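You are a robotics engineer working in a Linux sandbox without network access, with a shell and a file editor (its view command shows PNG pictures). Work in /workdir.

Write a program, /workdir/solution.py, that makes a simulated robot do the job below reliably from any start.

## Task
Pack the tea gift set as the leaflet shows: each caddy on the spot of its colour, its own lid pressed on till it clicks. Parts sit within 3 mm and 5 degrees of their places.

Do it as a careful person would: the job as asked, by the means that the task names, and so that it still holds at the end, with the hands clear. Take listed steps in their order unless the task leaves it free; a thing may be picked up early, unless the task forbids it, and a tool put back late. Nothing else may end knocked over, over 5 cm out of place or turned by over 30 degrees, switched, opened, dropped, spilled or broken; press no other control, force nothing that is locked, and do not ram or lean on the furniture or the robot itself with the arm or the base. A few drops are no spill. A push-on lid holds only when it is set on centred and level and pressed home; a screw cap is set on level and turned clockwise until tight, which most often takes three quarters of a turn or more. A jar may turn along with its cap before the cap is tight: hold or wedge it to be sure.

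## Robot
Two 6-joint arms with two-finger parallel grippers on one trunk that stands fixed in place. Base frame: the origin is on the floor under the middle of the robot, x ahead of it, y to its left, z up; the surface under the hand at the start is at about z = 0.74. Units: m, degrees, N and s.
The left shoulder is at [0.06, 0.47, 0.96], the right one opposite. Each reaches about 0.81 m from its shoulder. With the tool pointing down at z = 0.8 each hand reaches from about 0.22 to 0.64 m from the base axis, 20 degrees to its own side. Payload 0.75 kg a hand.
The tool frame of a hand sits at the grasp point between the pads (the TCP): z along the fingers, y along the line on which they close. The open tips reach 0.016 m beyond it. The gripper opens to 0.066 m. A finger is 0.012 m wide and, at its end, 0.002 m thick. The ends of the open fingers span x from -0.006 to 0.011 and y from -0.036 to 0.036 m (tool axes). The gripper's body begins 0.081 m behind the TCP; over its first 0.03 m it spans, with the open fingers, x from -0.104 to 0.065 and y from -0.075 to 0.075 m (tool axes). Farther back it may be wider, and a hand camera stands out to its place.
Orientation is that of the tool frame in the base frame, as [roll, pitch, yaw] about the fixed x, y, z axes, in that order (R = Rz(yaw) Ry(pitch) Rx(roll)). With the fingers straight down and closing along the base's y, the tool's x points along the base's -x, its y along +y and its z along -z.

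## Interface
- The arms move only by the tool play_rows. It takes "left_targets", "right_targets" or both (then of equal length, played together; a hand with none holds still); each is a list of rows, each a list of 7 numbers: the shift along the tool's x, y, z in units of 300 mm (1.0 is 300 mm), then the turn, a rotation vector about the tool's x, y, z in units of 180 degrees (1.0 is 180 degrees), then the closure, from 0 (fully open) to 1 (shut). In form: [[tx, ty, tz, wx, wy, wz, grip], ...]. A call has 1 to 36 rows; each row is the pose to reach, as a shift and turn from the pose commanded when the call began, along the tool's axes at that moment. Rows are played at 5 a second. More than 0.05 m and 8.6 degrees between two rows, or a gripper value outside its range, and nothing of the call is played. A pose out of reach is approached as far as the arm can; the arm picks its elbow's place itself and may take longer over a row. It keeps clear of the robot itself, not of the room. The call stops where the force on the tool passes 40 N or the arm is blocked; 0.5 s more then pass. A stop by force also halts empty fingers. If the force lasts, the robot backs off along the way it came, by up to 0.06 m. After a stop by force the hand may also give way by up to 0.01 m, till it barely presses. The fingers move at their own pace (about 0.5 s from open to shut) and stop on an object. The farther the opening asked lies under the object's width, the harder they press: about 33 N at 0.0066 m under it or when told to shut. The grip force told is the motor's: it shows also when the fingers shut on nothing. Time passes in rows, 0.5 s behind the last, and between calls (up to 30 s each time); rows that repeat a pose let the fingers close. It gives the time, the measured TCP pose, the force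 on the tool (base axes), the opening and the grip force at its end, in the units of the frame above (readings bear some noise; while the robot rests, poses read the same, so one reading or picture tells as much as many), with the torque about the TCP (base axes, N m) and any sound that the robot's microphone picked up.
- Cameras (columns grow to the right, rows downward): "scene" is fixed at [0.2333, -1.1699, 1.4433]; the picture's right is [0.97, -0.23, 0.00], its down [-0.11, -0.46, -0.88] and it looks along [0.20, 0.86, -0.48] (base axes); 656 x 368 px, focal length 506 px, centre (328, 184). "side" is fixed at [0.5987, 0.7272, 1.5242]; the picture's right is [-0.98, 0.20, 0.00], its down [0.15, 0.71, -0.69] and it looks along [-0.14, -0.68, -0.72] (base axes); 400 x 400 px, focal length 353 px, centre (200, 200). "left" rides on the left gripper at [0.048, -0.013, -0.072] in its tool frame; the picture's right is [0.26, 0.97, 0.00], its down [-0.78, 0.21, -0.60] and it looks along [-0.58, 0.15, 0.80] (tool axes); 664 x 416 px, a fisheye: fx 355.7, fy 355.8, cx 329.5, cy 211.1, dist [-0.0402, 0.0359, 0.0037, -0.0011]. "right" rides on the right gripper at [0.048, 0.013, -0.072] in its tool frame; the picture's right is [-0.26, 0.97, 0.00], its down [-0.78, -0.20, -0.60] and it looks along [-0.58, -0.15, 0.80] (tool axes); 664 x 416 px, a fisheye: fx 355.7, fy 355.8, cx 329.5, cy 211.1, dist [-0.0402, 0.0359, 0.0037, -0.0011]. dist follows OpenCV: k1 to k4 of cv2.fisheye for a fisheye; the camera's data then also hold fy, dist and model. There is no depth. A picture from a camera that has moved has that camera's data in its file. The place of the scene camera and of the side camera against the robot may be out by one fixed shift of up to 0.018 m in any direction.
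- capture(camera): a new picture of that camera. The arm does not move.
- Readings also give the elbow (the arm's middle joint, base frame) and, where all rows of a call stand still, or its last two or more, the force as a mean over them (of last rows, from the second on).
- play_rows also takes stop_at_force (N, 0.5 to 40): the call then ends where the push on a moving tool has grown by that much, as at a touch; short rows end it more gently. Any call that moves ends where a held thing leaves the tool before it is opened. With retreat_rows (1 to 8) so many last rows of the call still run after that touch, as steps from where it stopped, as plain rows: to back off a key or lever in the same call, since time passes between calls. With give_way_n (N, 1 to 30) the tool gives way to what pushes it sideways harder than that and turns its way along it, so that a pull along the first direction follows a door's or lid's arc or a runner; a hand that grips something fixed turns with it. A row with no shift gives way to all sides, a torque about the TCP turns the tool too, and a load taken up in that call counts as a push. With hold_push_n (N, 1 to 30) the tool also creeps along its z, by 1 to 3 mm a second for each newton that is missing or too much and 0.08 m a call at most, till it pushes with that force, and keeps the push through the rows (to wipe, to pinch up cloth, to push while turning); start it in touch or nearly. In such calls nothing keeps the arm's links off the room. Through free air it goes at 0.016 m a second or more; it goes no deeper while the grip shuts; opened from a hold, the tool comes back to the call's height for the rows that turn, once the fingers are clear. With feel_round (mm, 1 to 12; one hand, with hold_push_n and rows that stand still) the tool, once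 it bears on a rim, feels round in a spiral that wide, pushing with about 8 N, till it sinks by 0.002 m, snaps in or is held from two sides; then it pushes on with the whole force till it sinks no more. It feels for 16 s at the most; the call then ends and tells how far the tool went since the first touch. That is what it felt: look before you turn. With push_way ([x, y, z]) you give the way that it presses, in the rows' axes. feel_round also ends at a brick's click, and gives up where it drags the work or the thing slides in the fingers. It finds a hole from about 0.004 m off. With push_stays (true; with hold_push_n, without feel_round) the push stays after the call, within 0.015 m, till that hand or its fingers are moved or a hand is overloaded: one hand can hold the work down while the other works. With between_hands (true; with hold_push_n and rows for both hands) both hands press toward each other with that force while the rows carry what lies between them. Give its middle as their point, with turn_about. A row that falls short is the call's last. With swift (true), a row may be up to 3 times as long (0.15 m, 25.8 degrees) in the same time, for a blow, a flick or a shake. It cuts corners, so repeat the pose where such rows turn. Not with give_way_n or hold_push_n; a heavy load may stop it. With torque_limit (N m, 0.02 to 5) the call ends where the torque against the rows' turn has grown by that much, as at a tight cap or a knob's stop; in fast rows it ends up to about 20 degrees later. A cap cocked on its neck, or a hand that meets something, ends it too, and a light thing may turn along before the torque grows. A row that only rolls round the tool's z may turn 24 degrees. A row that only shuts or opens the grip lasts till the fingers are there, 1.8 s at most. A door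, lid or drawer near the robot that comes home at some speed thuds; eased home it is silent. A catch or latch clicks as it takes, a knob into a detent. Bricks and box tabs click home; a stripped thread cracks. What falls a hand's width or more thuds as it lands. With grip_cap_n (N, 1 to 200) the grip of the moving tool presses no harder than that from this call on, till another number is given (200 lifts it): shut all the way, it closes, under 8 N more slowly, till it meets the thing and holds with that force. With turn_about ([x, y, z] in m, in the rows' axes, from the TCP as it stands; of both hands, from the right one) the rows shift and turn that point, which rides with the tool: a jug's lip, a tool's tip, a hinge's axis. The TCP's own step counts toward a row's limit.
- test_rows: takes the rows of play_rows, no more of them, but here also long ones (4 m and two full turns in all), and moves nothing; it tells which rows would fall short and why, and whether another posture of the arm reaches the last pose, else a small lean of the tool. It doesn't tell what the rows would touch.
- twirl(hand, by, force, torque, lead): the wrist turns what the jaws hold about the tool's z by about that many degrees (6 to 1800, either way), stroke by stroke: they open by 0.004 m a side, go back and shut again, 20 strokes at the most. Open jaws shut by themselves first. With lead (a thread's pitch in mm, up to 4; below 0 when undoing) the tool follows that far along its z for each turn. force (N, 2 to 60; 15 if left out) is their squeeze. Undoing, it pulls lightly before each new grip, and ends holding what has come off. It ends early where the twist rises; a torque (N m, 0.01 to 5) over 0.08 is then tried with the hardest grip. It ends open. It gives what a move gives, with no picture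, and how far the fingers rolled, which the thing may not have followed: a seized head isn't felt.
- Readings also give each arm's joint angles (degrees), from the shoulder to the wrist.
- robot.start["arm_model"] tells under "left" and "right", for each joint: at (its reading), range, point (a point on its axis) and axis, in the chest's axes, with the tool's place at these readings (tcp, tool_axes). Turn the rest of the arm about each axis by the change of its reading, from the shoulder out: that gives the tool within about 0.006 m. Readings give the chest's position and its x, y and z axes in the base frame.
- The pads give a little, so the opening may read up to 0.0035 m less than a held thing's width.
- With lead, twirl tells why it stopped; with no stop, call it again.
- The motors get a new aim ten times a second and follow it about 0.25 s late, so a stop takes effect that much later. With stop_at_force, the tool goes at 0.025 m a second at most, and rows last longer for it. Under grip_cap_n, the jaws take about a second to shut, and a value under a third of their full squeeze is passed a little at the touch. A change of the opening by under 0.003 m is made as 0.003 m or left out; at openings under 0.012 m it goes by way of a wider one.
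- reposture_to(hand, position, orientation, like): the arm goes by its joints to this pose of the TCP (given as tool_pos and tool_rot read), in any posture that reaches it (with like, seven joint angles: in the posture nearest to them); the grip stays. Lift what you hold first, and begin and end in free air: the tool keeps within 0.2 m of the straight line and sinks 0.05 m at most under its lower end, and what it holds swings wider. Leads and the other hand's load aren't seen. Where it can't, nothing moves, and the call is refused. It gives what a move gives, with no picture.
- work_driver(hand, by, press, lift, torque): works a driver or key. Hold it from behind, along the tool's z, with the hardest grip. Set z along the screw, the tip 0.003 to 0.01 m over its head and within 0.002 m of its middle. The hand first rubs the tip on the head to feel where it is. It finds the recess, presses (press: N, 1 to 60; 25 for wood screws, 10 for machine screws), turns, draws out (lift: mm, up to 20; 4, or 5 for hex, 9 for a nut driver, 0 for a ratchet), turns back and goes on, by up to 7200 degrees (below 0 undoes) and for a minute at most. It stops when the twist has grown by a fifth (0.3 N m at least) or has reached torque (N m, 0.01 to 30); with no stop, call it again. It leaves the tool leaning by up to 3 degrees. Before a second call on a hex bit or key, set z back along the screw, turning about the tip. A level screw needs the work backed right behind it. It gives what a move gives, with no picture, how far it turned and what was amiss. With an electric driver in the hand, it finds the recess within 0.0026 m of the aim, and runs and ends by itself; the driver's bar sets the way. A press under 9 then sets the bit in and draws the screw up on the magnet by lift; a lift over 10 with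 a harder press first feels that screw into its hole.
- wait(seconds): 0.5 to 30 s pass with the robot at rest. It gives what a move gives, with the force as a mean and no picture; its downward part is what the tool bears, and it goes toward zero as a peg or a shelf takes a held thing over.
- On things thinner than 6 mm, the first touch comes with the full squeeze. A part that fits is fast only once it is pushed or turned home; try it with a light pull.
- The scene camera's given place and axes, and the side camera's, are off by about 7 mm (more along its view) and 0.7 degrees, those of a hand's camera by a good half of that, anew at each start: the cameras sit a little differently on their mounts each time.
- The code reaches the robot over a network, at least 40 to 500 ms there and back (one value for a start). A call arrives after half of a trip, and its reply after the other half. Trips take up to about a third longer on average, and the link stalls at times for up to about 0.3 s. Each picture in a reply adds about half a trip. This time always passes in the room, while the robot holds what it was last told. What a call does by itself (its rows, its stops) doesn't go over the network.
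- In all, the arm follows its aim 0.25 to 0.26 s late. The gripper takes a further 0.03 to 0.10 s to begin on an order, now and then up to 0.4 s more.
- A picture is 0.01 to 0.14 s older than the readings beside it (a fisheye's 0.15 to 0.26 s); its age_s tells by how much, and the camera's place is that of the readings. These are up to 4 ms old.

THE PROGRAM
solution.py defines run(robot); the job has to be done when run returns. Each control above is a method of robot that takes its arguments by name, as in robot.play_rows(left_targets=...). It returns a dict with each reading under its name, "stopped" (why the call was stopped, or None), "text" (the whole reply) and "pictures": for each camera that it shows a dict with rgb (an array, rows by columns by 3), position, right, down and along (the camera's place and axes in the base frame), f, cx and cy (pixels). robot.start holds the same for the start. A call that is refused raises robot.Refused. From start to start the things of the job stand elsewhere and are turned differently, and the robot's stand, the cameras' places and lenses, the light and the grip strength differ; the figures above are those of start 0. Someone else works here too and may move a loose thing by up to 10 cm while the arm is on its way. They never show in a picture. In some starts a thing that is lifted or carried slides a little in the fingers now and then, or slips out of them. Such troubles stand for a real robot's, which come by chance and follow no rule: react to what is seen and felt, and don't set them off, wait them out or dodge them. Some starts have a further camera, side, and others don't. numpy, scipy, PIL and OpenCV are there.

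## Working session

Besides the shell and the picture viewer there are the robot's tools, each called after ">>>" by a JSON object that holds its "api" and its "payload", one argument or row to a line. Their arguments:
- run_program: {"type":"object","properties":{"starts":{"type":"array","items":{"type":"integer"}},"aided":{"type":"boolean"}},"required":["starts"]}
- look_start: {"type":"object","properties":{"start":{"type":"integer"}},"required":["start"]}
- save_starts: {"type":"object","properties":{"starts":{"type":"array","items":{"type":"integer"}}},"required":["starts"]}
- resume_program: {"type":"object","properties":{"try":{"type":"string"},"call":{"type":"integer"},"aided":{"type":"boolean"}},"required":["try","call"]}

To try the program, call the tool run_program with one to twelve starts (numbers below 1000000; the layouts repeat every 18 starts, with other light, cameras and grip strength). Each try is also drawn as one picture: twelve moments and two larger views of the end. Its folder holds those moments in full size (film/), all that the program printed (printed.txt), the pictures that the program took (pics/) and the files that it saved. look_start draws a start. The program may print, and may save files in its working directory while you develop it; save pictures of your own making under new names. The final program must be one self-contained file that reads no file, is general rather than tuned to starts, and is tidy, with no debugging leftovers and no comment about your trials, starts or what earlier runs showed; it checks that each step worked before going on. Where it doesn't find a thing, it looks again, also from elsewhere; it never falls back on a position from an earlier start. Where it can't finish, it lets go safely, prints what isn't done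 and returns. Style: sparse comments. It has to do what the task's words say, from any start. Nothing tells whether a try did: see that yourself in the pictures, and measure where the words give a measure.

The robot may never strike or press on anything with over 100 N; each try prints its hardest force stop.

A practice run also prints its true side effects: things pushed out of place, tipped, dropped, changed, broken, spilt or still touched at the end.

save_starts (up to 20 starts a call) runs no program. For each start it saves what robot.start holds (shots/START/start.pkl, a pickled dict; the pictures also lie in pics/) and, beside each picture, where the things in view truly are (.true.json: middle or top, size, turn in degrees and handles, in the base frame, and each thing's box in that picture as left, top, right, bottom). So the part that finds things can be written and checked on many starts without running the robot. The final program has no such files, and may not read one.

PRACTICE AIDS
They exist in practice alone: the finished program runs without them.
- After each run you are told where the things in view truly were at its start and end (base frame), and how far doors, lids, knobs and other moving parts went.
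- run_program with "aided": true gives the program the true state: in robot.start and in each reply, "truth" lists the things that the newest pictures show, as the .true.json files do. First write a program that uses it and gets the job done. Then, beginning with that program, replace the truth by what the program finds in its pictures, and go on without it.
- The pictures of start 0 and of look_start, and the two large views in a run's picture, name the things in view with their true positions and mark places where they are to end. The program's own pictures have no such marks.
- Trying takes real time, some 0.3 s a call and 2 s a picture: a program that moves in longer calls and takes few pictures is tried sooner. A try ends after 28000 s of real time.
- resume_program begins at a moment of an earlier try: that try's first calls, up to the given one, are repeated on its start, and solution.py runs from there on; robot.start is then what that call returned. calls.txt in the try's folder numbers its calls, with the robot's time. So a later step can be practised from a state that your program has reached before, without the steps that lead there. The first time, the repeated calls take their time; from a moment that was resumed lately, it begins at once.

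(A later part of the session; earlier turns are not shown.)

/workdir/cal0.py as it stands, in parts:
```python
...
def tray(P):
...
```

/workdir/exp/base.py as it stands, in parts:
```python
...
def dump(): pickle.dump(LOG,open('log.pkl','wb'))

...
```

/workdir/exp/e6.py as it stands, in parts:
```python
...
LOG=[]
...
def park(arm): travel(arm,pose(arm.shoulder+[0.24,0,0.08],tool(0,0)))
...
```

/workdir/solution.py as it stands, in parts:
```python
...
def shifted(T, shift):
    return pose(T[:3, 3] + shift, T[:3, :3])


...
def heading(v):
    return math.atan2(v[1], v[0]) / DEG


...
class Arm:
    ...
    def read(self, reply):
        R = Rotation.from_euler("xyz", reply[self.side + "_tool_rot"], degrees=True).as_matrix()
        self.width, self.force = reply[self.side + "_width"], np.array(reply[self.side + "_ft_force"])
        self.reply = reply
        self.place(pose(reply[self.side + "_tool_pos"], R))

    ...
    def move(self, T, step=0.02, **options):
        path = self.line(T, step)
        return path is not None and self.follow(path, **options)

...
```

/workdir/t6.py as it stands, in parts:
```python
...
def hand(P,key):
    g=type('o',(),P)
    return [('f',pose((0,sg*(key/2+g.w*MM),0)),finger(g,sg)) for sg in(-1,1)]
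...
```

```bash
cd /workdir && cat src/e_arm.py src/f_world.py exp/e6.py
```

```text
# ---------------------------------------------------------------- arms

LINKS = np.array([(0, 0, 0), (0.06, 0, 0.3), (0, 0, 0.3), (0, 0, 0), (0, 0, 0), (0, 0, 0.1997)])
AXES = (2, 1, 1, 2, 1, 2)
LIMITS = np.array([(-120, 120), (-60, 66), (20, 160), (-150, 150), (10, 120), (-166, 166)]) * DEG
SPAN = 0.598
STIFFNESS = np.array([45.0, 265.0, 300.0, 15.0, 100.0, 15.0])
OPEN = 0.066


def chain(q):
    """Joint axes, points on them and the tool's pose, seen from the shoulder."""
    R, p, axes, points = np.eye(3), np.zeros(3), [], []
    for value, axis, link in zip(q, AXES, LINKS):
        axes.append(R[:, axis])
        points.append(p)
        R = R @ rot(value * np.eye(3)[axis])
        p = p + R @ link
    return np.array(axes), np.array(points), pose(p, R)


def jacobian(q, offset=(0, 0, 0)):
    axes, points, T = chain(q)
    return np.vstack([np.cross(axes, T[:3, 3] + offset - points).T, axes.T])


def solve(T):
    """Elbow-up joint angles for a tool pose seen from the shoulder, and the wrist's distance."""
    wrist = T[:3, 3] - LINKS[5, 2] * T[:3, 2]
    upper, fore, crank = norm(LINKS[1]), LINKS[2, 2], math.atan2(LINKS[1, 0], LINKS[1, 2])
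    span, yaw = norm(wrist), math.atan2(wrist[1], wrist[0])
    bend = math.acos(max(-1.0, min(1.0, (span ** 2 - upper ** 2 - fore ** 2) / (2 * upper * fore))))
    pitch = math.atan2(norm(wrist[:2]), wrist[2]) - math.atan2(fore * math.sin(bend), upper + fore * math.cos(bend))
    M = (rot([0, 0, yaw]) @ rot([0, pitch + bend, 0])).T @ T[:3, :3]
    return np.array([yaw, pitch - crank, bend + crank, math.atan2(M[1, 2], M[0, 2]),
                     math.acos(max(-1.0, min(1.0, M[2, 2]))), math.atan2(M[2, 1], -M[2, 0])]), span


def tool(azimuth, lean, roll=0.0):
    """Fingers pointing down, then leaned toward the azimuth; the camera is on the lower side."""
    return rot_z(azimuth) @ rot_y(-lean) @ np.diag([-1.0, 1.0, -1.0]) @ rot_z(roll)


def eased(count):
    u = np.arange(1, count + 1) / count
    return u - 0.6 * np.sin(2 * np.pi * u) / (2 * np.pi)


class Arm:
    """One arm: its calibration, its hand, and motion that makes up for joint friction and sag."""

    def __init__(self, robot, side):
        self.robot, self.side = robot, side
        sign = 1 if side == "left" else -1
        self.shoulder = np.array([0.06, 0.47 * sign, 0.96])
        right, along = unit([0.256 * sign, 0.9667, 0.0004]), unit([-0.5766, 0.1528 * sign, 0.8026])
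        down = unit(np.cross(along, right))
        self.mount = pose([0.0482, -0.0128 * sign, -0.0716], np.column_stack([np.cross(down, along), down, along]))
        self.camera = self.mount.copy()
        self.offsets, self.base, self.flange = np.zeros(6), pose(self.shoulder), pose()
        self.lag = np.array([[0.15, 2.2, 0.95, 0.2, 0.35, 0.2], [-0.15, 0.3, 0.1, -0.2, -0.2, -0.2]]) * DEG
        self.held, self.grip, self.gain, self.sounds = None, 0.0, np.ones(3), ""
        self.read(robot.start)
        self.command, self.synced = chain(self.q - self.trail(self.q))[2], False

    def read(self, reply):
        R = Rotation.from_euler("xyz", reply[self.side + "_tool_rot"], degrees=True).as_matrix()
        self.width, self.force = reply[self.side + "_width"], np.array(reply[self.side + "_ft_force"])
        self.reply = reply
        self.place(pose(reply[self.side + "_tool_pos"], R))

    def place(self, reading):
        self.q = solve(shifted(reading, -self.shoulder))[0]
        self.hand = Frame(self.true(self.q))
        if self.held:
            self.held.parent = self.hand

    def true(self, q):
        return self.base @ chain(q + self.offsets)[2] @ self.flange

    def joints(self, T, margin=0.0):
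        """Readings at which the hand truly is at T, or None where it can't be."""
        q, span = solve(inv(self.base) @ T @ inv(self.flange))
        q = q - self.offsets
        if span > SPAN - margin or np.any(q < LIMITS[:, 0]) or np.any(q > LIMITS[:, 1]):
            return None
        return q

    def sensitivity(self, q):
        """How the true hand pose changes with the joint offsets, the base and the flange."""
        T, H = self.true(q), np.zeros((6, 18))
        H[:, :6] = np.kron(np.eye(2), self.base[:3, :3]) @ jacobian(q + self.offsets)
        H[:, 6:12] = np.eye(6)
        H[:3, 9:12] = np.cross(np.eye(3), T[:3, 3] - self.base[:3, 3]).T
        H[:, 12:] = np.kron(np.eye(2), T[:3, :3])
        return H

    def correct(self, step):
        self.offsets = self.offsets + step[:6]
        self.base, self.flange = nudged(self.base, step[6:12]), nudged(self.flange, step[12:])

    def sync(self):
        """Makes the commanded pose known again."""
        T = chain(self.q - self.trail(self.q))[2]
        reply = self.robot.reposture_to(
            hand=self.side, position=(T[:3, 3] + self.shoulder).tolist(),
            orientation=Rotation.from_matrix(T[:3, :3]).as_euler("xyz", degrees=True).tolist())
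        self.command, self.synced = T, True
        self.read(reply)

    def play(self, aims):
        """Commands a sequence of joint angles; tells whether all of it was played."""
        poses, last = [], solve(self.command)[0]
        for aim in aims:
            step = gap(chain(aim)[2], chain(last)[2])
            count = math.ceil(max(norm(step[:3]) / 0.04, norm(step[3:]) / (7 * DEG), 0.5))
            poses += [chain(last + (aim - last) * (k + 1) / count)[2] for k in range(count)]
            last = aim
        for first in range(0, len(poses), 36):
            steps = [inv(self.command) @ T for T in poses[first:first + 36]]
            rows = [[*map(float, S[:3, 3] / 0.3), *map(float, rotvec(S[:3, :3]) / np.pi), self.grip] for S in steps]
            self.read(self.robot.play_rows(**{self.side + "_targets": rows}))
            self.command = self.command @ steps[-1]
            self.sounds += self.reply["text"]
            if self.reply["stopped"]:
                self.command, self.synced = chain(self.q - self.trail(self.q))[2], False
                return False
        return True

    def yielding(self, q, force, point):
        """How far the joints give when the tool presses with a force at a point of its frame."""
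        return jacobian(q, chain(q)[2][:3, :3] @ point)[:3].T @ force / STIFFNESS

    def trail(self, q, way=np.zeros(6)):
        """How far the joints stay off their command after moving the given way."""
        lag = self.lag.mean(0) + way * (self.lag[1] - self.lag[0]) / 2
        lag[1] *= max(0.5, norm(chain(q)[1][3, :2]) / 0.52)
        if self.held:
            lag += self.yielding(q, -self.held.kind.weight * UP, self.held.T[:3, 3])
        return lag

    def follow(self, path, free=True, hold=2):
        """Leads the joints along a path, each commanded ahead by its friction; in free air that is relearnt."""
        at, way, aims = self.q.copy(), np.zeros(6), []
        for q in path:
            moves = np.abs(q - at) > 0.05 * DEG
            way, at = np.where(moves, np.sign(q - at), way), np.where(moves, q, at)
            aims.append(q - self.trail(q, way))
        done = self.play(aims + aims[-1:] * hold)
        if done and free:
            miss = np.clip(self.q - path[-1], -0.5 * DEG, 0.5 * DEG) * np.abs(way)
            self.lag += miss * (0.35 + 0.15 * np.outer([-1, 1], way))
        return done

    def line(self, T, step):
        """Joint angles along the straight way to T, or None where it leaves the reach."""
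        start = self.true(self.q)
        way = gap(T, start)
        count = math.ceil(max(norm(way[:3]) / step, norm(way[3:]) / (5 * DEG), 0.5))
        path = [self.joints(nudged(start, way * u), -0.004) for u in eased(count)]
        return None if any(q is None for q in path) else path

    def move(self, T, step=0.02, **options):
        path = self.line(T, step)
        return path is not None and self.follow(path, **options)

    def jaws(self, opening):
        self.grip = float(np.clip((OPEN - opening) / OPEN, 0, 1))
        self.play([solve(self.command)[0]] * 3)

# ---------------------------------------------------------------- what is known about the room

ARM_PRIOR = np.diag(np.square([*np.multiply([0.7, 0.5, 0.5, 2.5, 2.5, 2.5], DEG), 9 * MM, 4 * MM, 3 * MM,
                               *[0.25 * DEG] * 3, *[1.0 * MM] * 3, *[0.5 * DEG] * 3]))
ARM_DRIFT = np.diag(np.square([*np.multiply([0.02, 0.02, 0.03, 0.06, 0.06, 0.06], DEG), *[0.12 * MM] * 3, *[0] * 9]))
ON_GROUND = spread(3, 3, 0.2, 0.2, 0.2, 2)


class Thing(Frame):
    def __init__(self, kind, T):
        super().__init__(T, None, kind.shape)
        self.kind, self.packed, self.lost = kind, False, False
        self.expected = self.matched = 0

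    def correct(self, step):
        self.T = nudged(self.T, step)


def camera_pose(picture):
    u, _, v = np.linalg.svd(np.column_stack([picture["right"], picture["down"], picture["along"]]))
    return pose(picture["position"], u @ v)


def flat_poses(xs, ys, yaws, z=MAT_Z):
    places = np.stack(np.meshgrid(xs, ys, [z]), -1).reshape(-1, 3)
    poses = np.repeat([pose(R=rot_z(yaw)) for yaw in yaws], len(places), 0)
    poses[:, :3, 3] = np.tile(places, (len(yaws), 1))
    return poses


class World:
    """The things and the arms' calibrations, under one covariance that every picture narrows."""

    def __init__(self, robot):
        self.robot, self.things, self.slots, self.cov = robot, [], {}, np.zeros((0, 0))
        self.table = Thing(TABLE, pose([0, 0, TABLE_Z]))
        self.arms = [Arm(robot, "left"), Arm(robot, "right")]
        for arm in self.arms:
            self.reset(arm, ARM_PRIOR)

    def reset(self, owner, cov):
        if owner not in self.slots:
            self.slots[owner] = slice(len(self.cov), len(self.cov) + len(cov))
            self.cov = np.pad(self.cov, (0, len(cov)))
        slot = self.slots[owner]
        self.cov[slot], self.cov[:, slot] = 0, 0
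        self.cov[slot, slot] = cov

    def loosen(self, owner, cov):
        self.cov[self.slots[owner], self.slots[owner]] += cov

    def add(self, kind, T, cov):
        thing = Thing(kind, T)
        self.things.append(thing)
        self.reset(thing, cov)
        return thing

    def all(self, family):
        return [thing for thing in self.things if thing.kind.family == family]

    def scene(self, view):
        return [self.table] + [thing for thing in self.things if not thing.lost and view.shows(thing)]

    def view(self, arm, picture=None):
        """A picture from the hand, with the hand where its calibration puts it."""
        picture = picture or self.robot.capture(camera=arm.side)["pictures"][arm.side]
        arm.place(camera_pose(picture) @ inv(arm.mount))
        fingers = [Frame(pose([0, sign * arm.width / 2, 0]), arm.hand, FINGERS[sign]) for sign in (-1, 1)]
        view = View(picture, Frame(arm.camera, arm.hand), fingers, arm.gain)
        view.arm, view.q = arm, arm.q
        self.balance(view)
        return view

    def balance(self, view):
        """Scales the picture's colours till the large surfaces show their usual ones."""
        pixels = view.grid(14).reshape(-1, 2)
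        seen = view.sample(pixels)
        if self.all("mat"):
            material = view.cast(view.rays(pixels), self.scene(view))[1]
            plain = np.isin(material, [MATERIAL[name] for name in ("mat", "cream", "table")])
            plain &= misfit(tones(seen), material) < 25
        else:
            material, tone = np.full(len(seen), MATERIAL["mat"]), tones(seen)
            plain = (np.abs(tone[:, 1:]).max(1) < 0.2) & (seen.mean(1) > 55) & (view.rays(pixels)[:, 2] < -0.6)
        if plain.sum() > 25:
            view.balance(view.gain * np.median(USUAL[material[plain]] / np.maximum(seen[plain], 1), 0))
            view.arm.gain = view.gain

    def fit_camera(self, view):
        """Places the camera on the hand by the outline of the fingers."""
        fit([view], [], {finger: 40 for finger in view.fingers}, [view.frame], spread(3, 3, 3, 0.35, 0.35, 0.35))
        view.arm.camera = view.frame.T

    def absorb(self, H, before, after, change):
        """Spreads what was learnt about the quantities H over everything that is tied to them."""
        gain = self.cov @ H.T @ np.linalg.inv(before)
        cov = self.cov - gain @ (before - after) @ gain.T
        self.cov = (cov + cov.T) / 2
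        for owner, slot in self.slots.items():
            owner.correct(gain[slot] @ change)

    def anchor(self, view, thing, seen):
        """Takes in that the view shows the thing roughly at a given place."""
        hand, H = view.frame.parent, np.zeros((3, len(self.cov)))
        carry = np.hstack([np.eye(3), np.cross(np.eye(3), seen - hand.T[:3, 3]).T])
        H[:, self.slots[view.arm]] = -carry @ view.arm.sensitivity(view.q)
        H[:, self.slots[thing]] = np.eye(3, 6)
        self.absorb(H, H @ self.cov @ H.T + np.eye(3) * (10 * MM) ** 2, 0, seen - thing.T[:3, 3])
        hand.T = view.arm.true(view.q)

    def learn(self, view):
        """Fits the hand and everything known to the view; things that don't match it are left out."""
        arm, hand, scene = view.arm, view.frame.parent, self.scene(view)
        self.loosen(arm, ARM_DRIFT)
        for thing in self.things:
            thing.expected = thing.matched = 0
        things = scene[1:]
        while things:
            free = [hand, *things]
            start = [frame.T for frame in free]
            H = np.zeros((6 * len(free), len(self.cov)))
            H[:6, self.slots[arm]] = arm.sensitivity(view.q)
            for k, thing in enumerate(things, 1):
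                H[6 * k:6 * k + 6, self.slots[thing]] = np.eye(6)
            before = H @ self.cov @ H.T
            before[:6, :6] += spread(0.15, 0.15, 0.15, 0.03, 0.03, 0.03) + 0.002 * np.diag(np.diag(before)[:6])
            reaches = {thing: self.doubt(view, thing, before, k) for k, thing in enumerate(things, 1)}
            view.edges, after = fit([view], scene, reaches, free, before)
            for edge in view.edges:
                edge.body.expected, edge.body.matched = edge.expected, edge.matched()
            change = np.concatenate([gap(frame.T, T) for frame, T in zip(free, start)])
            for frame, T in zip(free, start):
                frame.T = T
            good = [thing for thing in things if thing.matched >= 0.3 * thing.expected or not thing.matched]
            if len(good) == len(things):
                self.absorb(H, before, after, change)
                break
            things = good
        hand.T = arm.true(view.q)
        return view

    @staticmethod
    def doubt(view, thing, cov, k):
        """How many pixels off the thing's edges may be."""
        centre, G = apply(thing.world, thing.shape.middle), np.zeros((6, len(cov)))
        G[:, 6 * k:6 * k + 6] = np.eye(6)
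        if thing.parent is None:
            G[:, :6] = -np.eye(6)
            G[:3, 3:6] = -np.cross(np.eye(3), centre - view.frame.parent.T[:3, 3]).T
        variance, size = np.diag(G @ cov @ G.T), min(thing.shape.radius, 0.15)
        error = math.sqrt(variance[:3].sum() + variance[3:].sum() * size ** 2 / 2)
        return float(np.clip(2 * error * view.focal[0] / max(norm(centre - view.eye) - size / 2, 0.09), 4, 40))

    def look(self, arm):
        return self.learn(self.view(arm))

    def refresh(self, views):
        """Brings older views up to the present calibration, ready for a search."""
        for view in views:
            view.frame.parent.T = view.arm.true(view.q)
            view.weigh([thing for thing in self.scene(view) if thing.kind not in (TABLE, MAT)])

    def find(self, kind, views, poses, cov, reach=12, tries=3):
        """The best pose, near one of those given, at which colours and edges both show the kind."""
        scores, found = agreement(views, kind.shape, poses), []
        for _ in range(tries):
            best = scores.argmax()
            if scores[best] < 0.02:
                break
            thing = Thing(kind, poses[best])
            scores[np.linalg.norm(poses[:, :3, 3] - thing.T[:3, 3], axis=1) < 0.015] = -1
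            showing = [view for view in views if view.shows(thing)]
            scene = [self.table, thing] + [other for other in self.things if not other.lost]
            edges, _ = fit(showing, scene, {thing: reach}, [thing], cov)
            share = sum(edge.matched() for edge in edges) / (sum(edge.expected for edge in edges) + 15)
            found.append((share, agreement(views, kind.shape, thing.T[None])[0], thing.T))
        return max(found, key=lambda f: f[0] + f[1], default=(0, 0, None))

import pickle,time
LOG=[]
class Rec:
    def __init__(s,r): s.r=r; s.start=r.start
    def __getattr__(s,n): return getattr(s.r,n)
def travel(arm,T):
    q=arm.joints(T)
    if not arm.synced: arm.sync()
    g=gap(T,arm.true(arm.q)); n=math.ceil(max(norm(g[:3])/0.025,np.abs(q-arm.q).max()/(6*DEG),1))
    arm.follow([arm.q+(q-arm.q)*u for u in eased(n)],hold=3)
def viewpoint(arm,target,distance,turn=0,lean=0,roll=0,floor=0.13):
    for extra in range(0,60,5):
        R=tool(heading(target-arm.shoulder)+turn,lean+extra,roll)
        p=target-distance*R@rot_y(-24)@UP-R@arm.mount[:3,3]
        low=(np.array([[0,.04,.017],[0,-.04,.017],[.07,.08,-.08],[.07,-.08,-.08]])@R.T+p)[:,2].min()
        T=pose(p+UP*max(0,MAT_Z+floor-low),R)
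        if arm.joints(T,0.004) is not None: return T
def park(arm): travel(arm,pose(arm.shoulder+[0.24,0,0.08],tool(0,0)))
def shot(w,arm,tag):
    r=w.robot.capture(camera=arm.side); p=r['pictures'][arm.side]
    LOG.append(dict(tag=tag,side=arm.side,picture=p,width=arm.width,truth=r.get('truth')))
    return w.view(arm,p)
def run(robot):
    w=World(robot); left,right=w.arms
    for arm in w.arms: w.fit_camera(w.view(arm,robot.start['pictures'][arm.side]))
    park(right); tray=None
    for arm in w.arms:
        sg=1 if arm is left else -1
        travel(arm,viewpoint(arm,np.array([.55,-.03,MAT_Z]),.36,sg*10,0))
        v=shot(w,arm,'first'); v.weigh([])
        P=flat_poses(np.arange(.40,.75,.012),np.arange(-.3,.25,.012),(-6,0,6)); T=P[agreement([v],TRAY.shape,P).argmax()]
        if tray is None:
            tray=w.add(TRAY,T,spread(50,50,.01,.001,.001,5)); w.add(MAT,T@pose([-.055,0,0]),spread(30,30,.01,.001,.001,5))
        w.anchor(v,tray,T[:3,3]); w.learn(v); print(arm.side,tray.matched,tray.expected,tray.T[:3,3].round(4),heading(tray.T[:3,0]))
        for dy,d,turn,lean,roll in((0,.27,-35,-5,0),(0,.24,35,10,0),(.03,.2,0,30,20),(.05,.17,-10,0,-20)):
            travel(arm,viewpoint(arm,tray.T[:3,3]+[0,sg*dy,0],d,sg*turn,lean,roll)); v=w.learn(shot(w,arm,'tray')); print(arm.side,tray.matched,tray.expected,tray.T[:3,3].round(4),heading(tray.T[:3,0]))
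        for x,y in((.38,.04),(.66,.24),(.40,.26),(.66,.48),(.40,.48)):
            travel(arm,viewpoint(arm,np.array([x,sg*y,MAT_Z]),.33,0,-15)); w.learn(shot(w,arm,'area'))
        T=robot.start['truth']; rng=np.random.default_rng(int(arm.q[0]*1e4)%1000)
        if arm is left:
            C=[t for t in T if 'cup' in t['name'] or 'caddy' in t['name']]; C.sort(key=lambda t:-t['tilt']+rng.uniform(0,15))
            for t in C[:5]:
                V=viewpoint(arm,np.array(t['centre']),.15,rng.uniform(-30,30),rng.uniform(0,30),0,.085)
                if V is not None: travel(arm,V); w.learn(shot(w,arm,'close'))
        else:
            t=[t for t in T if 'cover' in t['name']][0]
            for turn,lean,d in((-40,0,.22),(40,10,.22),(0,25,.16)):
                V=viewpoint(arm,np.array(t['centre']),d,turn,lean,0,.135)
                if V is not None: travel(arm,V); w.learn(shot(w,arm,'close'))
        arm.move(shifted(arm.hand.T,[-.02,0,.05])); park(arm)
    if abs(tray.T[1,3]+.07)<.015:
        travel(right,pose([.42,-.22,1.02],tool(60,52)))
        for az in(-30,-120,60):
            travel(left,pose([.50,.0+.0,.96],tool(az,0)) if left.joints(pose([.50,0,.96],tool(az,0))) is not None else pose([.45,.06,.96],tool(az,0))); shot(w,right,'hand'); LOG[-1]['other']=left.hand.T; LOG[-1]['cam']=right.hand.T@right.camera
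    pickle.dump((robot.start,LOG),open('log.pkl','wb'))
```

```bash
cd /workdir && cat dev.py tr.py mont.py mk.sh ba.py && ls runs/008_start19 runs/008_start19/pics | tail -50
```

```text
import pickle,numpy as np,cv2,glob,time,sys,os,json
np.set_printoptions(precision=4,suppress=True,linewidth=200)
def load(*parts):
    ns={}
    for p in parts: exec(compile(open(f'/workdir/src/{p}.py').read(),f'/workdir/src/{p}.py','exec'),ns)
    return ns
BASE=('a_geom','p0_palette','b_shape','c_vision','d_models','e_arm','f_world')
OFF={s:(0,0) for s in range(18)}; OFF.update({1:(0,-.05),3:(.05,0),16:(.05,0),6:(0,-.1),11:(0,-.1),7:(.05,-.1),17:(.05,.05)})
class Fake:
    def __init__(s,start): s.start=start
def drawv(view,edges=None,scale=1.5,gamma=0.75):
    im=cv2.resize((255*(view.raw[:,:,::-1]/255.)**gamma).astype(np.uint8),None,fx=scale,fy=scale,interpolation=cv2.INTER_CUBIC)
    for e in (edges if edges is not None else view.edges):
        if e.view is not view or not len(e.points): continue
        T=e.body.world; px=view.project(e.points@T[:3,:3].T+T[:3,3]); ok=np.zeros(len(px),int)
        ok[e.found]=1+(np.abs(e.residuals()[0])<1.5)
        for p,o in zip(px,ok): cv2.circle(im,tuple(np.round(((p+.5)*scale-.5)*16).astype(int)),int(12*scale),[(0,0,255),(0,255,255),(0,255,0)][o],-1,cv2.LINE_AA,4)
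    return im
import json,glob,numpy as np
def truth(s):
    out=[]
    for f in sorted(glob.glob(f'shots/{s}/pics/*.true.json')):
        for t in json.load(open(f))['things']:
            if not any(t['name']==o['name'] and np.allclose(t.get('centre',t.get('top',0)),o.get('centre',o.get('top',0)),atol=.002) for o in out): out.append(t)
    return sorted(out,key=lambda t:t['name'])
if __name__=='__main__':
  import sys
  for s in sys.argv[1:]:
    print('---',s)
    for t in truth(s): print('  ',t['name'],t.get('centre'),t['size'],t.get('yaw'),t.get('tilt'),{k:v for k,v in t.items() if k not in('name','centre','size','yaw','tilt','box','foot_top_z')})
import cv2,numpy as np,sys
def montage(ims,cols,out,scale=1.0,labels=None):
    ims=[cv2.resize(i,None,fx=scale,fy=scale,interpolation=cv2.INTER_CUBIC if scale>1 else cv2.INTER_AREA) for i in ims]
    h=max(i.shape[0] for i in ims); w=max(i.shape[1] for i in ims)
    rows=(len(ims)+cols-1)//cols
    M=np.zeros((h*rows,w*cols,3),np.uint8)
    for k,i in enumerate(ims):
        i=i.copy()
        if labels: cv2.putText(i,str(labels[k]),(4,18),0,0.6,(0,255,255),2)
        M[k//cols*h:k//cols*h+i.shape[0],k%cols*w:k%cols*w+i.shape[1]]=i
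    cv2.imwrite(out,M)
if __name__=='__main__':
    import os
    out,cols,scale=sys.argv[1],int(sys.argv[2]),float(sys.argv[3]); fs=sys.argv[4:]
    montage([cv2.imread(f) for f in fs],cols,out,scale,[os.path.basename(f)[:-4] for f in fs])
#!/bin/bash
# usage: mk.sh parts... (names in src/ or paths) -> solution.py
cd /workdir; : > solution.py
for p in "$@"; do if [ -f src/$p.py ]; then cat src/$p.py >> solution.py; else cat $p >> solution.py; fi; done
python -c "import ast;ast.parse(open('/workdir/solution.py').read())" && wc -l solution.py
from cal0 import *
from scipy.spatial import cKDTree
def bundle(items,build,P,free,reach,use=None,verbose=True,iters=3,extra=None,intr=False):
    """items: list of dict(view, key); build(P,key)->list of (name,T,shape)"""
    keys=list({it['key'] for it in items})
    def scenes(P): return {k:build(P,k) for k in keys}
    S=scenes(P); h=0.002
    dS={n:scenes({**P,n:P[n]+h}) for n in free}
    n=len(free)+3*intr; H=np.eye(n)*0.05; b=np.zeros(n); rows=[]
    for it in items:
        v=it['view']; bodies=[Frame(T,shape=s) for _,T,s in S[it['key']]]
        occl=it.get('occl',[])
        it['edges']=[]; R=[];JC=[];JP=[]
        for bi,body in enumerate(bodies):
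            if use and not use(S[it['key']][bi][0]): continue
            e=Edges(v,body,bodies+occl,reach); it['edges'].append(e)
            if e.found.sum()<3: continue
            r,g,w=e.residuals()
            pts=body.shape.outline(apply(inv(body.T),v.eye))[0]
            idx=cKDTree(pts).query(e.points[e.found])[1]
            jp=np.zeros((len(r),n))
            for k,nm in enumerate(free):
                _,T2,s2=dS[nm][it['key']][bi]
                p2=s2.outline(apply(inv(T2),v.eye))[0]
                if len(p2)!=len(pts): continue
                d=(apply(T2,p2[idx])-w)/h
                d[np.linalg.norm(d,axis=1)>0.02]=0
                jp[:,k]=(d*g).sum(1)
            if intr:
                nr=e.normals[e.found]; jp[:,-3:-1]=nr; jp[:,-1]=((e.pixels[e.found]-v.centre)*nr).sum(1)/355
            R.append(r);JP.append(jp);JC.append(-np.hstack([g,np.cross(w-v.eye,g)]))
        if R: rows.append((it,np.concatenate(R),np.vstack(JC),np.vstack(JP)))
    grp={}
    for row in rows: grp.setdefault(id(row[0]['view'].frame),[]).append(row)
    rows=[(g[0][0],np.concatenate([x[1] for x in g]),np.vstack([x[2] for x in g]),np.vstack([x[3] for x in g])) for g in grp.values()]
    dp=np.zeros(n); dcs=[np.zeros(6) for _ in rows]
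    for width in np.geomspace(reach/2,max(.5,reach/6),6):
        H=np.eye(n)*0.3; b=np.zeros(n); st=[]
        for (it,r,jc,jp),dc in zip(rows,dcs):
            res=r+jc@dc+jp@dp; w=1/np.square(1+np.square(res/(2*width)))
            A=(jc.T*w)@jc+np.linalg.inv(it.get('cov',spread(20,20,20,4,4,4))); B=(jc.T*w)@jp; bc=-jc.T@(w*r)
            if 'mean' in it: bc=bc+np.linalg.inv(it['cov'])@gap(it['mean'],it['view'].frame.T)
            Ai=np.linalg.inv(A); H+=(jp.T*w)@jp-B.T@Ai@B; b+=-jp.T@(w*r)-B.T@Ai@bc; st.append((Ai,B,bc))
        dp=np.linalg.solve(H,b); dcs=[Ai@(bc-B@dp) for Ai,B,bc in st]
    allr=np.concatenate([r+jc@dc+jp@dp for (it,r,jc,jp),dc in zip(rows,dcs)])
    for (it,*_),dc,(Ai,_,_) in zip(rows,dcs,st): it['view'].frame.T=nudged(it['view'].frame.T,dc); it['post']=Ai
    P={**P,**{k:P[k]+d for k,d in zip(free,dp)}}
    if intr:
        for it in items: it['view'].centre+=dp[-3:-1]; it['view'].focal+=dp[-1]
        print('intr',dp[-3:])
    if verbose:
        sd=np.sqrt(np.diag(np.linalg.inv(H)))
        print('n',len(allr),'mad',1.48*np.median(abs(allr)),' '.join(f'{k}={P[k]:.2f}({s:.2f})' for k,s in zip(free,sd)))
    return P
OFF={s:(0,0) for s in range(18)}; OFF.update({1:(0,-.05),3:(.05,0),16:(.05,0),6:(0,-.1),11:(0,-.1),7:(.05,-.1),17:(.05,.05)})
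def plate(L,notches,g,top):
    s=Shape(); cuts=[-L/2]+[n+d for n in notches for d in(-g.nw,g.nw)]+[L/2]
    for a,b in zip(cuts[::2],cuts[1::2]):
        a0=a+(g.dc if a==-L/2 else 0); b0=b-(g.dc if b==L/2 else 0)
        o=[(a0,0),(b0,0),(b,g.dz),(b,g.dh),(a,g.dh),(a,g.dz)]
        s.prism([(x,-g.dt,z) for x,z in o],[(x,g.dt,z) for x,z in o],'red')
    for n in notches:
        s.box((n-g.nw,n+g.nw),(-g.dt,g.dt),(0,16) if top else (16,g.dh),'red')
        s.box((n-6,n+6),(-2,2),(16,g.dh+.5) if top else (0,16),'hidden',edges=False)
    return s.done(5)
def holder(L,g):
    s=Shape()
    for sg in(-1,1): s.box((-L,L),sorted((sg*g.hi,sg*g.ho)),(0,g.hz),'holder')
    return s.done(5)
P0=dict(TP,tx=525,ty=-20,tz=0,mx0=290,mx1=660,my0=-500,my1=430,mz=9,LL=263,SL=130,nw=2,dc=3,dz=5,dh=32,dt=1.5,hi=2,ho=8,hz=12,hl=66,hs=32)
def world(P,key):
    g=type('o',(),P); o=np.array([*OFF[key%18],MAT_Z])
    out=[('tray',pose(o+np.array([g.tx,g.ty,g.tz])*MM),tray(P)),
     ('mat',pose(o),Shape().box((g.mx0,g.mx1),(g.my0,g.my1),(-g.mz,0),'mat').done(12)),
     ('table',pose(o),Shape().box((270,900),(-700,1200),(-30,-g.mz),'table',edges=False).done(12)),
     ('long',pose(o+[.485,-.22,0]),plate(g.LL,(-g.p,0,g.p),g,True)),('hl',pose(o+[.485,-.22,0]),holder(g.hl,g))]
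    sp=plate(g.SL,(0,),g,False); hs=holder(g.hs,g)
    for x in(.33,.37,.41): out+=[('short',pose(o+[x,-.02,0],rot_z(-90)),sp),('hs',pose(o+[x,-.02,0],rot_z(-90)),hs)]
    return out
def save(fn,P,items):
    pickle.dump((P,[{**{k:v for k,v in it.items() if k not in('view','edges','occl')},'T':it['view'].frame.T,'rgb':it['view'].raw} for it in items]),open(fn,'wb'))
INTR=dict(f=355.7,fy=355.8,cx=329.5,cy=211.1,dist=[-0.0402,0.0359,0.0037,-0.0011])
def restore(fn):
    P,items=pickle.load(open(fn,'rb'))
    for it in items: it['view']=View(dict(INTR,rgb=it.pop('rgb')),Frame(it['T'],cov=spread(20,20,20,4,4,4)))
    return P,items
015_left.json
015_left.png
018_left.json
018_left.png
021_left.json
021_left.png
023_left.json
023_left.png
026_left.json
026_left.png
029_left.json
029_left.png
031_left.json
031_left.png
034_left.json
034_left.png
036_left.json
036_left.png
039_left.json
039_left.png
042_left.json
042_left.png
045_left.json
045_left.png
051_right.json
051_right.png
053_right.json
053_right.png
056_right.json
056_right.png
058_right.json
058_right.png
061_right.json
061_right.png
063_right.json
063_right.png
066_right.json
066_right.png
068_right.json
068_right.png
071_right.json
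071_right.png
073_right.json
073_right.png
076_right.json
076_right.png
078_right.json
078_right.png
081_right.json
081_right.png
```

```bash
cd /workdir && python - <<'E'
s=open('exp/e6.py').read()
i=s.index("    if abs(tray.T[1,3]+.07)<.015:")
s=s[:i]+'''    pickle.dump((robot.start,LOG),open('log.pkl','wb'))
'''
s=s.replace("print(arm.side,tray.matched,tray.expected,tray.T[:3,3].round(4),heading(tray.T[:3,0]))\n        for dy","pass\n        for dy")
s=s.replace("; print(arm.side,tray.matched,tray.expected,tray.T[:3,3].round(4),heading(tray.T[:3,0]))","")
s=s.replace("arm.move(shifted(arm.hand.T,[-.02,0,.05])); park(arm)","arm.move(shifted(arm.hand.T,[-.02,0,.05])); park(arm); print(tray.T[:3,3].round(4))")
open('exp/e6.py','w').write(s)
E
./mk.sh a_geom p0_palette b_shape c_vision d_models e_arm f_world exp/e6.py; tail -30 solution.py
```

```text
971 solution.py
    return w.view(arm,p)
def run(robot):
    w=World(robot); left,right=w.arms
    for arm in w.arms: w.fit_camera(w.view(arm,robot.start['pictures'][arm.side]))
    park(right); tray=None
    for arm in w.arms:
        sg=1 if arm is left else -1
        travel(arm,viewpoint(arm,np.array([.55,-.03,MAT_Z]),.36,sg*10,0))
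        v=shot(w,arm,'first'); v.weigh([])
        P=flat_poses(np.arange(.40,.75,.012),np.arange(-.3,.25,.012),(-6,0,6)); T=P[agreement([v],TRAY.shape,P).argmax()]
        if tray is None:
            tray=w.add(TRAY,T,spread(50,50,.01,.001,.001,5)); w.add(MAT,T@pose([-.055,0,0]),spread(30,30,.01,.001,.001,5))
        w.anchor(v,tray,T[:3,3]); w.learn(v); pass
        for dy,d,turn,lean,roll in((0,.27,-35,-5,0),(0,.24,35,10,0),(.03,.2,0,30,20),(.05,.17,-10,0,-20)):
            travel(arm,viewpoint(arm,tray.T[:3,3]+[0,sg*dy,0],d,sg*turn,lean,roll)); v=w.learn(shot(w,arm,'tray'))
        for x,y in((.38,.04),(.66,.24),(.40,.26),(.66,.48),(.40,.48)):
            travel(arm,viewpoint(arm,np.array([x,sg*y,MAT_Z]),.33,0,-15)); w.learn(shot(w,arm,'area'))
        T=robot.start['truth']; rng=np.random.default_rng(int(arm.q[0]*1e4)%1000)
        if arm is left:
            C=[t for t in T if 'cup' in t['name'] or 'caddy' in t['name']]; C.sort(key=lambda t:-t['tilt']+rng.uniform(0,15))
            for t in C[:5]:
                V=viewpoint(arm,np.array(t['centre']),.15,rng.uniform(-30,30),rng.uniform(0,30),0,.085)
                if V is not None: travel(arm,V); w.learn(shot(w,arm,'close'))
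        else:
            t=[t for t in T if 'cover' in t['name']][0]
            for turn,lean,d in((-40,0,.22),(40,10,.22),(0,25,.16)):
                V=viewpoint(arm,np.array(t['centre']),d,turn,lean,0,.135)
                if V is not None: travel(arm,V); w.learn(shot(w,arm,'close'))
        arm.move(shifted(arm.hand.T,[-.02,0,.05])); park(arm); print(tray.T[:3,3].round(4))
    pickle.dump((robot.start,LOG),open('log.pkl','wb'))
```

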